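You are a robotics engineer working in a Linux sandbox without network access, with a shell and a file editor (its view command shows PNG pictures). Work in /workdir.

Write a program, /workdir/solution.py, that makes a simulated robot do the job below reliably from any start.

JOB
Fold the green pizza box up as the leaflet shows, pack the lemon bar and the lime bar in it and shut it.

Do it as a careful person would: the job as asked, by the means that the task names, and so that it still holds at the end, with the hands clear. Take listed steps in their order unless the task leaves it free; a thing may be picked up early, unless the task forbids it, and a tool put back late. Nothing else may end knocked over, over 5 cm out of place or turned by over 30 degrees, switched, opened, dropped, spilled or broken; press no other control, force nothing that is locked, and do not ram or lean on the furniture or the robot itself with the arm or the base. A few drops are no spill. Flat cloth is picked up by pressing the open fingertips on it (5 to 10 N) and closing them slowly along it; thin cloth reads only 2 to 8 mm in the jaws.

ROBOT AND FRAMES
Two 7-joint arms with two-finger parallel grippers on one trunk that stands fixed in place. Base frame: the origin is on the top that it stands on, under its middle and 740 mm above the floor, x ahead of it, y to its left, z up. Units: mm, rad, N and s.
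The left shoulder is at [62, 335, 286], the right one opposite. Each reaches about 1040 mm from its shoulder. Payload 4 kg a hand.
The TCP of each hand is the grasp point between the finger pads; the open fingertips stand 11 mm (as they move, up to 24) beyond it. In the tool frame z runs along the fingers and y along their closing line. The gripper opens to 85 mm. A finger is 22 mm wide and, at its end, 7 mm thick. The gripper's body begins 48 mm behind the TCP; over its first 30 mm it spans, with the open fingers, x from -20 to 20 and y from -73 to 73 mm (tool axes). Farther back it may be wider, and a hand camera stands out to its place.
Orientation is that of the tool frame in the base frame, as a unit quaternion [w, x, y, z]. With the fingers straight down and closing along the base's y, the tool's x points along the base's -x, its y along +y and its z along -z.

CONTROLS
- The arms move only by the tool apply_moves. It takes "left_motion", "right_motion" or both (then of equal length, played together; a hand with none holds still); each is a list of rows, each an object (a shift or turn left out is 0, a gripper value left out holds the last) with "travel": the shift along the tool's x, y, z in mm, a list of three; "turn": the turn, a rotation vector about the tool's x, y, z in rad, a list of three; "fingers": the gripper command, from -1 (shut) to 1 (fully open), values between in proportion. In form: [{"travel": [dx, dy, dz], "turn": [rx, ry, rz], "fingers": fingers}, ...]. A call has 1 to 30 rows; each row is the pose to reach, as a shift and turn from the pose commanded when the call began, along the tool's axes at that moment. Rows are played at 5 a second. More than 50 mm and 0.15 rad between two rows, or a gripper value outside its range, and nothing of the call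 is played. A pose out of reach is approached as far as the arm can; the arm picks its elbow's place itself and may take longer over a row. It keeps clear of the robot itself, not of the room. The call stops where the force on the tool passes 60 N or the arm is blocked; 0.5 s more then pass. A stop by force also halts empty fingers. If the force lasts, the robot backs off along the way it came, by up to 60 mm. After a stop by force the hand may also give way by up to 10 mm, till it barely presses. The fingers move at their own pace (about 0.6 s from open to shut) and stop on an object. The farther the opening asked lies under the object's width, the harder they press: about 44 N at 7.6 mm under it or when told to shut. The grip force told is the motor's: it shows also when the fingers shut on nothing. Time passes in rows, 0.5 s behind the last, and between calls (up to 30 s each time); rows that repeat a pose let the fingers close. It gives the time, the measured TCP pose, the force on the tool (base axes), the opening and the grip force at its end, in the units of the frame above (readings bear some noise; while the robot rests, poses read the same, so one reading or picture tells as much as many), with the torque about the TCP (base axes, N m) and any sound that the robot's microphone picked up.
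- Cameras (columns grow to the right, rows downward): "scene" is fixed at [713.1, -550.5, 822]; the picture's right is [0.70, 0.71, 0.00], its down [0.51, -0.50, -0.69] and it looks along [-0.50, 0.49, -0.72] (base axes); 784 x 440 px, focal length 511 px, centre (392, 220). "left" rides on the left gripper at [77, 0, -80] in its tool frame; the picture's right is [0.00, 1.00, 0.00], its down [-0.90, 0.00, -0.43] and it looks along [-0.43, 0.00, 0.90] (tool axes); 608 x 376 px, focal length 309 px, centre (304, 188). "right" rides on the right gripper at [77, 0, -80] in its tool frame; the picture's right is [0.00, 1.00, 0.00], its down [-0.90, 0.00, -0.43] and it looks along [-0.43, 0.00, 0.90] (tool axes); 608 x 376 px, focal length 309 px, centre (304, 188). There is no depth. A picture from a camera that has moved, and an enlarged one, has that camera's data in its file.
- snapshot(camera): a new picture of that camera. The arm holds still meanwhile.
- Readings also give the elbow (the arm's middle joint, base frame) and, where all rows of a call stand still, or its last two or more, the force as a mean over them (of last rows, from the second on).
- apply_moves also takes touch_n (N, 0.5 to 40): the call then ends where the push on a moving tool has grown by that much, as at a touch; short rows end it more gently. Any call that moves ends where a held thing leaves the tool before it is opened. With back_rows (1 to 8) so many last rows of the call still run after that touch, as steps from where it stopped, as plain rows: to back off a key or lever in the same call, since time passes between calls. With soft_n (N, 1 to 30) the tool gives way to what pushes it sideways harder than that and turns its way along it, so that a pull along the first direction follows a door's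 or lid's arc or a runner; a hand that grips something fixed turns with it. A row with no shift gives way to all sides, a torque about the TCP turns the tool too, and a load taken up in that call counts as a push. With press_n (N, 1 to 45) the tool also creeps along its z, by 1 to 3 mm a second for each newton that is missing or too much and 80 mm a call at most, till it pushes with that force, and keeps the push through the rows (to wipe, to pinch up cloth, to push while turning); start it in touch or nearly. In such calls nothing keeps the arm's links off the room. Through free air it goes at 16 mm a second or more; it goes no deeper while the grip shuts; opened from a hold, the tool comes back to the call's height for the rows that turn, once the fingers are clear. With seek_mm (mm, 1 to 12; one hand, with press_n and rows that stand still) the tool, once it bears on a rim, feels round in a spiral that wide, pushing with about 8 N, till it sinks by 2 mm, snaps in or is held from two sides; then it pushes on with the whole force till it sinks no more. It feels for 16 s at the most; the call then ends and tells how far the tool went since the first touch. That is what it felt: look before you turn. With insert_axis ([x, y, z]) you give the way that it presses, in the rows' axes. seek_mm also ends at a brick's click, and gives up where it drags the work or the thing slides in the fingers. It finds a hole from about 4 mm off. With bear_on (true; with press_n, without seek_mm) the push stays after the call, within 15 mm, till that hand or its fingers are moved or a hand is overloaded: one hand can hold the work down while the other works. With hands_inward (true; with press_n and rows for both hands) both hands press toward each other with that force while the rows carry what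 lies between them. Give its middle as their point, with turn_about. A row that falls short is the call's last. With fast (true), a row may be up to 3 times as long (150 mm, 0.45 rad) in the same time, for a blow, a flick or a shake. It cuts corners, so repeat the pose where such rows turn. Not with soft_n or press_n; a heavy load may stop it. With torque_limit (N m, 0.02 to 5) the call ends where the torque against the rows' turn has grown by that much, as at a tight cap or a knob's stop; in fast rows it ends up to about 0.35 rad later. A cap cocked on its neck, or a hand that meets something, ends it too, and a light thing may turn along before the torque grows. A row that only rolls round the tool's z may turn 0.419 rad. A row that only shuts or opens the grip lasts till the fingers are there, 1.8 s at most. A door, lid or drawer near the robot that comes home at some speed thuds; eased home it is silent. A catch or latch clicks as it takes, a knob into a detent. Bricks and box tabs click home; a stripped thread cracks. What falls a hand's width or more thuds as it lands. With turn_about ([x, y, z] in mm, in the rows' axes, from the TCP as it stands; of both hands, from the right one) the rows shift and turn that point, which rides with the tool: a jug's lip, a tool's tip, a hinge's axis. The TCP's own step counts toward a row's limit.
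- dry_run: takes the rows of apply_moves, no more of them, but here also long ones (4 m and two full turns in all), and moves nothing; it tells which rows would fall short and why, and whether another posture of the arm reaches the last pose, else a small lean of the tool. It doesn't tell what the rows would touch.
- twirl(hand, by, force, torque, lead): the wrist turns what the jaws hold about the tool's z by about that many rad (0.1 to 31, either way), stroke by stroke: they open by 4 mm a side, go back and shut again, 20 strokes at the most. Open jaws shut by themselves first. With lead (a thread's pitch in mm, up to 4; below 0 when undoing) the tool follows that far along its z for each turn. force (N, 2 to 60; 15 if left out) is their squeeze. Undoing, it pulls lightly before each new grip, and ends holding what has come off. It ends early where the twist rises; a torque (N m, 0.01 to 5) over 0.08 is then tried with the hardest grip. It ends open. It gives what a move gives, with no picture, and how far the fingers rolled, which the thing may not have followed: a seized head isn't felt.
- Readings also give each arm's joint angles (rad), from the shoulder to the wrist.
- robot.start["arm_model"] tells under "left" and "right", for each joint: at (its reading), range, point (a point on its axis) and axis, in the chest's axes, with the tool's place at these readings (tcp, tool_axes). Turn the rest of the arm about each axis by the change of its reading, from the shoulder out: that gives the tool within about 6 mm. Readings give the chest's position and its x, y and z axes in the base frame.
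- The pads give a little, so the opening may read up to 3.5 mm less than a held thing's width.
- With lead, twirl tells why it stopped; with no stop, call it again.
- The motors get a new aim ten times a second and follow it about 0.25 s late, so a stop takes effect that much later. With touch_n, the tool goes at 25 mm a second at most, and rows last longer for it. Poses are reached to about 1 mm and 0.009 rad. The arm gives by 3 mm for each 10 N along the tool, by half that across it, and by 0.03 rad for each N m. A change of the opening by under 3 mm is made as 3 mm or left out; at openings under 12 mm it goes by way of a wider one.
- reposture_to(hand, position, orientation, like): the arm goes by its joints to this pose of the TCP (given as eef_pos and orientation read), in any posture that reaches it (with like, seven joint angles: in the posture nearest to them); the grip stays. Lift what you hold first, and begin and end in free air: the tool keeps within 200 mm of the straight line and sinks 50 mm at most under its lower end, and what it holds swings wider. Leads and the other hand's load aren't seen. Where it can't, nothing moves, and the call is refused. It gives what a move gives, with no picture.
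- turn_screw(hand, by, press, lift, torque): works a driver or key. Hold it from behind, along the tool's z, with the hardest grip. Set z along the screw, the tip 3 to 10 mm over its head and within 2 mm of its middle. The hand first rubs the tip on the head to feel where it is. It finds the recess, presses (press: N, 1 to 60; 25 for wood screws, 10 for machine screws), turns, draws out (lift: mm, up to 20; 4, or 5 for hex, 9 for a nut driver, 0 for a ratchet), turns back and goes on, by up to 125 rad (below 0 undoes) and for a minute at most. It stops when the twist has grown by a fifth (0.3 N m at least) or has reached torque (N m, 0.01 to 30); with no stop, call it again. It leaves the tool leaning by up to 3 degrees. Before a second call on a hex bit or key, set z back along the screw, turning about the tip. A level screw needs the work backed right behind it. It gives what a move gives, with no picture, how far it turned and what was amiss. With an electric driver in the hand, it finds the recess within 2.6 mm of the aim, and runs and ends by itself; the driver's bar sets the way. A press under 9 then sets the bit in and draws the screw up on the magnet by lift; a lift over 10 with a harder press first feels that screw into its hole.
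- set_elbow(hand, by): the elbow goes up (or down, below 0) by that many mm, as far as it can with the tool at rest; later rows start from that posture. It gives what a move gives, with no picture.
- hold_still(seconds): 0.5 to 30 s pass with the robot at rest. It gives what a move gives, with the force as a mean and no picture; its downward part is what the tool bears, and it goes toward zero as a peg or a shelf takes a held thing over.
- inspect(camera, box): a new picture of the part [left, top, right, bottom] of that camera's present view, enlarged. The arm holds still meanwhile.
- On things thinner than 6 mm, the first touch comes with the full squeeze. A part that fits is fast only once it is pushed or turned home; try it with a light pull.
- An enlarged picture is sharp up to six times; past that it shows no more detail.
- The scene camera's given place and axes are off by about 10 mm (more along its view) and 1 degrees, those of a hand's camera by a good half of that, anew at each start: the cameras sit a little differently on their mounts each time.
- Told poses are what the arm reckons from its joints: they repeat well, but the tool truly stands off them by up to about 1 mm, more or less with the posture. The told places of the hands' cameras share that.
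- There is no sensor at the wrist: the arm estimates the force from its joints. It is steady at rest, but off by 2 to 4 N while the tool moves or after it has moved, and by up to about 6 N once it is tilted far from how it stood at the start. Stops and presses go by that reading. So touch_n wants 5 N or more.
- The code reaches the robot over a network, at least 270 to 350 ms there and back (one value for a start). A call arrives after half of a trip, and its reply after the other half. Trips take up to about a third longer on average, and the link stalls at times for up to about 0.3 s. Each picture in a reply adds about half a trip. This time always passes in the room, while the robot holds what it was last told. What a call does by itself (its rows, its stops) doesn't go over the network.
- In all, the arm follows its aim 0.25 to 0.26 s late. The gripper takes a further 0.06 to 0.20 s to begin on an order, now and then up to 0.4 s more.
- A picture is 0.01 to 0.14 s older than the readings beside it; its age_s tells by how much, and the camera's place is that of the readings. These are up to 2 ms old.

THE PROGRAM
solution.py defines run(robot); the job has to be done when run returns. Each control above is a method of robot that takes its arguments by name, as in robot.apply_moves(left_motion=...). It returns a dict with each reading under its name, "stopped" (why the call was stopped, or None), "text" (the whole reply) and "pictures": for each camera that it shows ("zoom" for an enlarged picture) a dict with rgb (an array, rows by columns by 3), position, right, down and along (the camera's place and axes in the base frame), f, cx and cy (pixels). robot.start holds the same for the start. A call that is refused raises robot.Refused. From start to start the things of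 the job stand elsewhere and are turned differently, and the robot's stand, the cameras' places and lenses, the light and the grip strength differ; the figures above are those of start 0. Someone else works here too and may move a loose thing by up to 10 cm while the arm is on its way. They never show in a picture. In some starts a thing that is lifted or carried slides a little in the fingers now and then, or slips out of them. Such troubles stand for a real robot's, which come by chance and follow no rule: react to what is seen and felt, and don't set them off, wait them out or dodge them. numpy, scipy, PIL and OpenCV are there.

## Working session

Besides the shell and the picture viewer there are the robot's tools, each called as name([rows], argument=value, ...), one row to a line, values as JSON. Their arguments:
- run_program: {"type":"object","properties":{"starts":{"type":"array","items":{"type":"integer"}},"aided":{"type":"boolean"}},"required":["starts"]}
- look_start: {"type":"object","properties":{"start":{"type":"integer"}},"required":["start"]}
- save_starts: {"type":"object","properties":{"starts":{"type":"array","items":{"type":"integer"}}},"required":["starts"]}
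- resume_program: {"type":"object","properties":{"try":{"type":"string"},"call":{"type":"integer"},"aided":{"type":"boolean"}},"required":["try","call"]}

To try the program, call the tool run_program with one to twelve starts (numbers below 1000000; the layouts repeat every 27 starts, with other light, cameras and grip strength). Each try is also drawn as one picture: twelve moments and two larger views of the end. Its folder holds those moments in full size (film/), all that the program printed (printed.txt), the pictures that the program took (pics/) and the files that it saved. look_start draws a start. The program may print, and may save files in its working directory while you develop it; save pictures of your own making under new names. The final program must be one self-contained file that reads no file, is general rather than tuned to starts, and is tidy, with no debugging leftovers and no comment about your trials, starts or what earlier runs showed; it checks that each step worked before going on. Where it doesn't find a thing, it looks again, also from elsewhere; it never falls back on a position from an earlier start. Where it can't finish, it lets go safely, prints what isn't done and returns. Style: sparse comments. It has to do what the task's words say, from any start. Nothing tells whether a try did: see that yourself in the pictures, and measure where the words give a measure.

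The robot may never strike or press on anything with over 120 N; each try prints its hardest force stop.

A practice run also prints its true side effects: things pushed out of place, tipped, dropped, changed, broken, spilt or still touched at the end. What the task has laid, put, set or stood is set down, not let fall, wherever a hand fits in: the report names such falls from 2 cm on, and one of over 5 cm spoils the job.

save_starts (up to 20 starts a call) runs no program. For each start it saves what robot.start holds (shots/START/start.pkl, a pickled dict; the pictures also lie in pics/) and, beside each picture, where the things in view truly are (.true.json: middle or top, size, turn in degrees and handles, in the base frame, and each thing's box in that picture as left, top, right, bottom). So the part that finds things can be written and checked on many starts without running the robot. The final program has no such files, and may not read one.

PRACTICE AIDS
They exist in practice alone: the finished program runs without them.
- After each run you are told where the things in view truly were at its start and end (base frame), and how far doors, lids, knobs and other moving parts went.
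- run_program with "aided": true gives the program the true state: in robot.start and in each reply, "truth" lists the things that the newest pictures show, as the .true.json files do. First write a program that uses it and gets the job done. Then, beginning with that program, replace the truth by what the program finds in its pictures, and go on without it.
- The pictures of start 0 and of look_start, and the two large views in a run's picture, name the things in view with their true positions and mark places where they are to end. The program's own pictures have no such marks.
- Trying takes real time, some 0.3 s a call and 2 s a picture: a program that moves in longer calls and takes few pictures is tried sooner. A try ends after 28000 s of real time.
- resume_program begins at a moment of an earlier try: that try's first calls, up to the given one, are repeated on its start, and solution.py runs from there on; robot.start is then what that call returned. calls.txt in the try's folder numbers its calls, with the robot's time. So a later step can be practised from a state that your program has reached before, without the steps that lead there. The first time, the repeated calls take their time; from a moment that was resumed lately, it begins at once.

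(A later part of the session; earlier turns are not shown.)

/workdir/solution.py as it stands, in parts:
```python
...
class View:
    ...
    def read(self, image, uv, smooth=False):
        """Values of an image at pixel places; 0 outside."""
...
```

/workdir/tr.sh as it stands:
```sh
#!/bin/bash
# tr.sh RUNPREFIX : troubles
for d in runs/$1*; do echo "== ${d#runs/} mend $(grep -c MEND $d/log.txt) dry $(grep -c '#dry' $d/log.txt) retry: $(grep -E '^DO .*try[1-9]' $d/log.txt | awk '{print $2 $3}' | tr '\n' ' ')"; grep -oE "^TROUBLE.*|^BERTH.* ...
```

```bash
cd /workdir && cp cand_115.txt solution.py && ./tr.sh 116 150 | head -60
```

```text
== 116_start1190 mend 10 dry 0 retry: 
== 116_start1193 mend 13 dry 2 retry: 
      1 TROUBLE there is no clear way for the lime bar @route<carry<h<park<make_room
      1 BERTH 25
== 116_start1195 mend 16 dry 8 retry: Folds+ 
      1 TROUBLE a pose was out of reach @play<must<take<carry<h
      1 BERTH 25
      1 BERTH 50
      1 BERTH 75
      1 TROUBLE the arms are in each other's way @fly<bring<approach<hover_over<carry
== 116_start1203 mend 4 dry 0 retry: 
== 116_start1204 mend 17 dry 2 retry: Folds- 
      7 TROUBLE there is no clear way for the hands @search<search<fly<bring<approach
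== 116_start1206 mend 10 dry 0 retry: 
== 116_start1207 mend 15 dry 0 retry: 
== 116_start269 mend 9 dry 0 retry: 
```

```bash
cd /workdir && python3 - <<'E'
import difflib,re
def seq(d): return [(l.split()[0], float(l.split()[1]), l.split()[3][0] if l.split()[3]!='set_elbow' else 'e') for l in open(d+'/calls.txt')]
a,b=seq('runs/115_start269'),seq('runs/116_start269')
A,B=''.join(x[2] for x in a),''.join(x[2] for x in b)
L=open('runs/116_start269/log.txt').read().split('\n')
def step_at(n):
    cur=''
    for l in L:
        if l.startswith(('DO','DRAG','CARRY')): cur=l[:30]
        m=re.match(r'\s+#(\d+) ',l)
        if m and int(m.group(1))>=n: return cur
for op,i1,i2,j1,j2 in difflib.SequenceMatcher(None,A,B,autojunk=False).get_opcodes():
    if op!='equal': print(op,i1,a[i1][1],repr(A[i1:i2]),repr(B[j1:j2]),step_at(j1+1))
E
grep -n "TROUBLE" -B2 runs/116_start1204/log.txt | cut -c1-150 | grep -E "DO|DRAG|CARRY" | head -10; cmp solution.py cand_115.txt && echo same
```

```text
insert 35 98.1 '' 'ha' DO Fold s- try0 box(204 -123 1
replace 62 146.7 'ss' 'e' DO Ear e-- try0 box(207 -124 1
delete 66 152.7 'assaaaaahaassdae' '' DO Ear e-- try0 box(207 -124 1
replace 118 260.2 'e' 'da' CARRY lemon right 0/0 (241 139
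insert 138 286.8 '' 'dada' DRAG left (-76 0 43) h90 l(0 0
insert 167 343.9 '' 'da' DO Ear e+- try0 box(257 -22 18
insert 232 470.9 '' 'e' DRAG right (0 -78 43) h0 l(0 0
insert 243 491.4 '' 'e' DO Lock try0 box(210 85 180) r
delete 246 494.5 'aa' '' DO Lock try0 box(210 85 180) r
insert 255 510.2 '' 'e' DO Fold w- try0 box(211 84 180
delete 283 562.7 'da' '' DO Fold w+ try0 box(208 86 181
insert 292 573.9 '' 'a' DO Fold w+ try0 box(208 86 181
insert 308 609.5 '' 'e' DO Fold flap try0 box(210 86 1
insert 348 685.4 '' 'e' DO RaiseBack try0 box(211 86 1
delete 359 704.4 'ssd' '' CARRY lime right 0/0 (18 143 7
delete 363 712.1 'ed' '' CARRY lime right 0/0 (18 143 7
delete 366 715.2 'ss' '' CARRY lime right 0/0 (18 143 7
replace 369 718.7 'sa' 'hhh' CARRY lime right 0/0 (18 143 7
73-DRAG right (76 0 43) h90 l(0 0) (43 152 -1)->(165 -132 36) n33
74-CARRY lime left 0/0 (262 -210 32)->(280 520 0)
78-DRAG right (76 0 43) h90 l(0 0) (43 152 -1)->(165 -132 36) n33
79-CARRY lime left 1/0 (262 -212 32)->(240 520 300)
83-DRAG right (76 0 43) h90 l(0 0) (43 152 -1)->(165 -132 36) n33
84-CARRY lime left 2/1 (262 -212 32)->(200 520 30)
88-DRAG right (76 0 43) h90 l(0 0) (43 152 -1)->(165 -132 36) n33
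89-CARRY lime left 3/1 (262 -212 32)->(280 520 300)
93-DRAG right (76 0 43) h90 l(0 0) (43 152 -1)->(165 -132 36) n33
94-CARRY lime left 0/0 (262 -212 32)->(280 520 90)
same
```

```bash
cd /workdir && sed -n '52,100p' runs/115_start269/calls.txt | awk '{printf "%s %s %s; ", $1,$2,substr($4,1,5)}'; echo; sed -n '205,250p' runs/115_start269/calls.txt | awk '{printf "%s %s %s; ", $1,$2,substr($4,1,5)}'; echo; grep -A22 "DO Ear e--" runs/116_start269/log.txt | cut -c1-170;  grep -A22 "DO Lock" runs/116_start269/log.txt | cut -c1-170
```

```text
52 119.8 apply; 53 120.8 apply; 54 123.2 apply; 55 129.4 apply; 56 135.3 hold_; 57 137.5 apply; 58 139.2 apply; 59 139.6 snaps; 60 140.1 snaps; 61 143.7 dry_r; 62 146.2 apply; 63 146.7 snaps; 64 147.3 snaps; 65 148.5 dry_r; 66 150.7 apply; 67 152.7 apply; 68 153.0 snaps; 69 153.6 snaps; 70 155.9 apply; 71 157.6 apply; 72 158.9 apply; 73 161.3 apply; 74 167.3 apply; 75 173.2 hold_; 76 175.3 apply; 77 176.9 apply; 78 177.3 snaps; 79 178.0 snaps; 80 182.0 dry_r; 81 185.6 apply; 82 187.8 set_e; 83 188.2 snaps; 84 188.7 snaps; 85 189.8 dry_r; 86 192.1 apply; 87 194.0 apply; 88 194.4 snaps; 89 194.9 snaps; 90 197.0 apply; 91 202.7 apply; 92 206.6 hold_; 93 208.4 apply; 94 210.9 apply; 95 213.0 apply; 96 214.6 apply; 97 215.0 snaps; 98 215.6 snaps; 99 218.6 dry_r; 100 221.3 apply; 
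205 413.4 apply; 206 413.7 snaps; 207 414.3 snaps; 208 416.4 dry_r; 209 422.8 apply; 210 423.2 dry_r; 211 425.7 apply; 212 426.0 snaps; 213 426.6 snaps; 214 427.7 dry_r; 215 430.0 apply; 216 431.8 apply; 217 432.2 snaps; 218 432.9 snaps; 219 434.9 apply; 220 439.0 apply; 221 442.8 apply; 222 446.3 apply; 223 449.9 apply; 224 453.8 hold_; 225 456.1 apply; 226 457.7 apply; 227 458.1 snaps; 228 458.6 snaps; 229 461.2 dry_r; 230 467.7 apply; 231 468.1 dry_r; 232 470.5 apply; 233 470.9 snaps; 234 471.4 snaps; 235 474.2 apply; 236 476.0 apply; 237 479.1 apply; 238 480.7 apply; 239 483.0 apply; 240 483.4 snaps; 241 484.0 snaps; 242 485.4 dry_r; 243 491.1 apply; 244 491.4 snaps; 245 492.0 snaps; 246 493.2 dry_r; 247 494.5 apply; 248 496.0 apply; 249 497.1 apply; 250 498.3 apply; 
DO Ear e-- try0 box(207 -124 178) right:(-124 -82 40) h-90 l(-12 0) left:(47 0 29) h0 l(12 0)
  #64 161s apply |l F(0 -1 1) |r*13 p(334 -46 143) w0/20 F(-1 -2 0) 
  #65 163s set_e |l F(0 -1 1) |r F(0 -1 -1) right hand out of reach, approached as far as the arm can: row 1
  MEND right 95->21
  #67 165s apply |l*3 p(159 -122 144) w0/22 F(2 0 0) |r F(0 -1 -1) 
  ~ (207 -124 178) sh0.92 d1.5 
  SEE  err([ 0.2 -0.1 -0.2]) 
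  #71 170s apply |l*7 p(161 -122 28) w0/18 F(1 4 14) |r F(0 -1 -1) 
  #72 172s apply |l*5 p(161 -122 28) w0/18 F(0 9 31) |r F(0 -2 -1) 
  ~ confirm [ 0.  -0.6 -0. ] sh0.89 d1.6
  #75 175s apply |l F(0 9 31) |r*5 p(335 -49 40) w0/20 F(0 0 1) 
  #76 180s apply |l F(0 8 31) |r*24 p(260 -82 51) w0/21 F(0 1 0)  T: s-=82 e--=156 box(207 -125 178)
  #77 184s hold_ |l F(0 8 31) |r F(0 0 0) 
  #78 186s apply |l F(0 8 30) |r*5 p(268 -10 49) w0/21 F(0 0 0)  T: e--=90
  #79 189s apply |l F(0 8 30) |r*8 p(316 -83 58) w0/21 F(0 -1 1) 
  #80 191s apply |l F(0 7 30) |r*6 p(316 -83 58) w0/21 F(-1 -2 0)  T: s-=92
  #81 192s apply |l*4 p(161 -122 130) w0/22 F(0 1 0) |r*4 p(316 -83 144) w0/22 F(0 -2 0) 
  ~ (207 -126 178) sh0.91 d1.5 e--=90±1
SEE Ear e-- e--=90 err([ 0.2 -0.9 -0.1]) 
DO Ear e-+ try0 box(207 -126 178) right:(-124 82 40) h-90 l(-12 0) left:(0 -125 27) h0 l(0 0)
  #85 200s apply |l*9 p(212 -2 144) w0/23 F(0 0 1) |r*9 p(329 -212 145) w0/20 F(0 0 -1) 
  ~ (207 -126 178) sh0.81 d1.5 
  SEE  err([-0.3 -0.8 -0.1]) 
DO Lock try0 box(210 85 180) right:(-40 -76 74) h0 l(0 0)
  #236 487s apply |l*20 p(424 258 330) w0/22 F(-1 1 1) |r*20 p(210 162 144) w0/20 F(0 -1 0) 
  #237 489s set_e |l F(-1 1 1) |r F(0 0 0) left hand out of reach, approached as far as the arm can: row 1
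  MEND left 86->57
  ~ (211 85 180) sh0.69 d1.5 
  SEE  err([-0.1 -2.3  0.2]) 
  #241 494s apply |l F(-1 1 1) |r*2 p(211 162 89) w0/20 F(-1 -2 0) 
  #242 495s apply |l F(-1 1 1) |r*1 p(211 162 89) w0/20 F(-1 -2 0) 
  #243 496s apply |l F(-1 1 1) |r*2 p(211 161 145) w0/20 F(-2 0 -1) 
  ~ (211 84 180) sh0.64 d1.5 
SEE Lock  err([-0.1 -2.6  0.2]) 
DO Fold w- try0 box(211 84 180) right:(-131 223 24) h180 l(0 0) left:(44 215 29) h0 l(10 0)
  #247 506s apply |l F(0 1 1) |r*25 p(456 -289 144) w0/21 F(0 -1 0) 
  #248 508s set_e |l F(-1 1 1) |r F(0 -1 -1) right hand out of reach, approached as far as the arm can: row 1
  MEND right 137->49
  #250 515s apply |l*28 p(317 -42 206) w0/22 F(-1 -1 1) |r F(0 -1 -1) 
  #252 519s apply |l*14 p(166 -131 144) w0/22 F(1 0 1) |r F(0 -1 -1) 
  #254 522s apply |l F(1 0 1) |r*9 p(482 -77 240) w0/21 F(0 -2 0) 
  #256 524s apply |l F(1 0 1) |r*5 p(342 -139 144) w0/20 F(0 -1 0) 
  ~ (210 87 180) sh0.90 d1.6 
  SEE  err([-0.7  0.2  0.3]) 
  #260 529s apply |l*7 p(168 -128 28) w0/17 F(1 2 10) |r F(1 -1 -1) 
  #261 531s apply |l*5 p(168 -128 28) w0/18 F(-1 11 38) |r F(1 -1 -1) 
```

```bash
cd /workdir && cmp solution.py cand_115.txt && echo same && wc -l solution.py && python3 -c "import ast;ast.parse(open('solution.py').read());print('ok')" && grep -nE "truth|open\(|pickle|\.save\(|imwrite|imread" solution.py | head; ls runs | tail -5; grep -n "#" solution.py | head -60
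```

```text
same
2262 solution.py
ok
116_start1203
116_start1204
116_start1206
116_start1207
116_start269
38:# ---------------------------------------------------------------- geometry (mm, degrees)
136:# ---------------------------------------------------------------- the robot's shape
191:    # The robot keeps its knuckles off the columns as if the jaws were always open.
238:# ---------------------------------------------------------------- the box
239:# Box frame: origin under the middle of the floor, y toward the lid. Outlines are those of the flat blank.
314:# ---------------------------------------------------------------- seeing
712:        # A rim may stand out over table that is seen bare.
753:# ---------------------------------------------------------------- moving the arms
883:# ---------------------------------------------------------------- the steps of the job, in the box frame
1095:            # Sprung back: the finger presses just behind the rim and takes the wall along by friction.
1194:        # The lid's end clings to the finger, and more than a light push along the lid buckles it.
1327:# ---------------------------------------------------------------- where the box has to lie, and which hand does what
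1518:# ---------------------------------------------------------------- finding ways through the room
1775:# ---------------------------------------------------------------- the job
1866:    # ---- looking
1883:            # What stands on the far part of the table is only seen as slim as it is from right above.
1984:    # ---- folding and shifting
2046:    # ---- the bars
```

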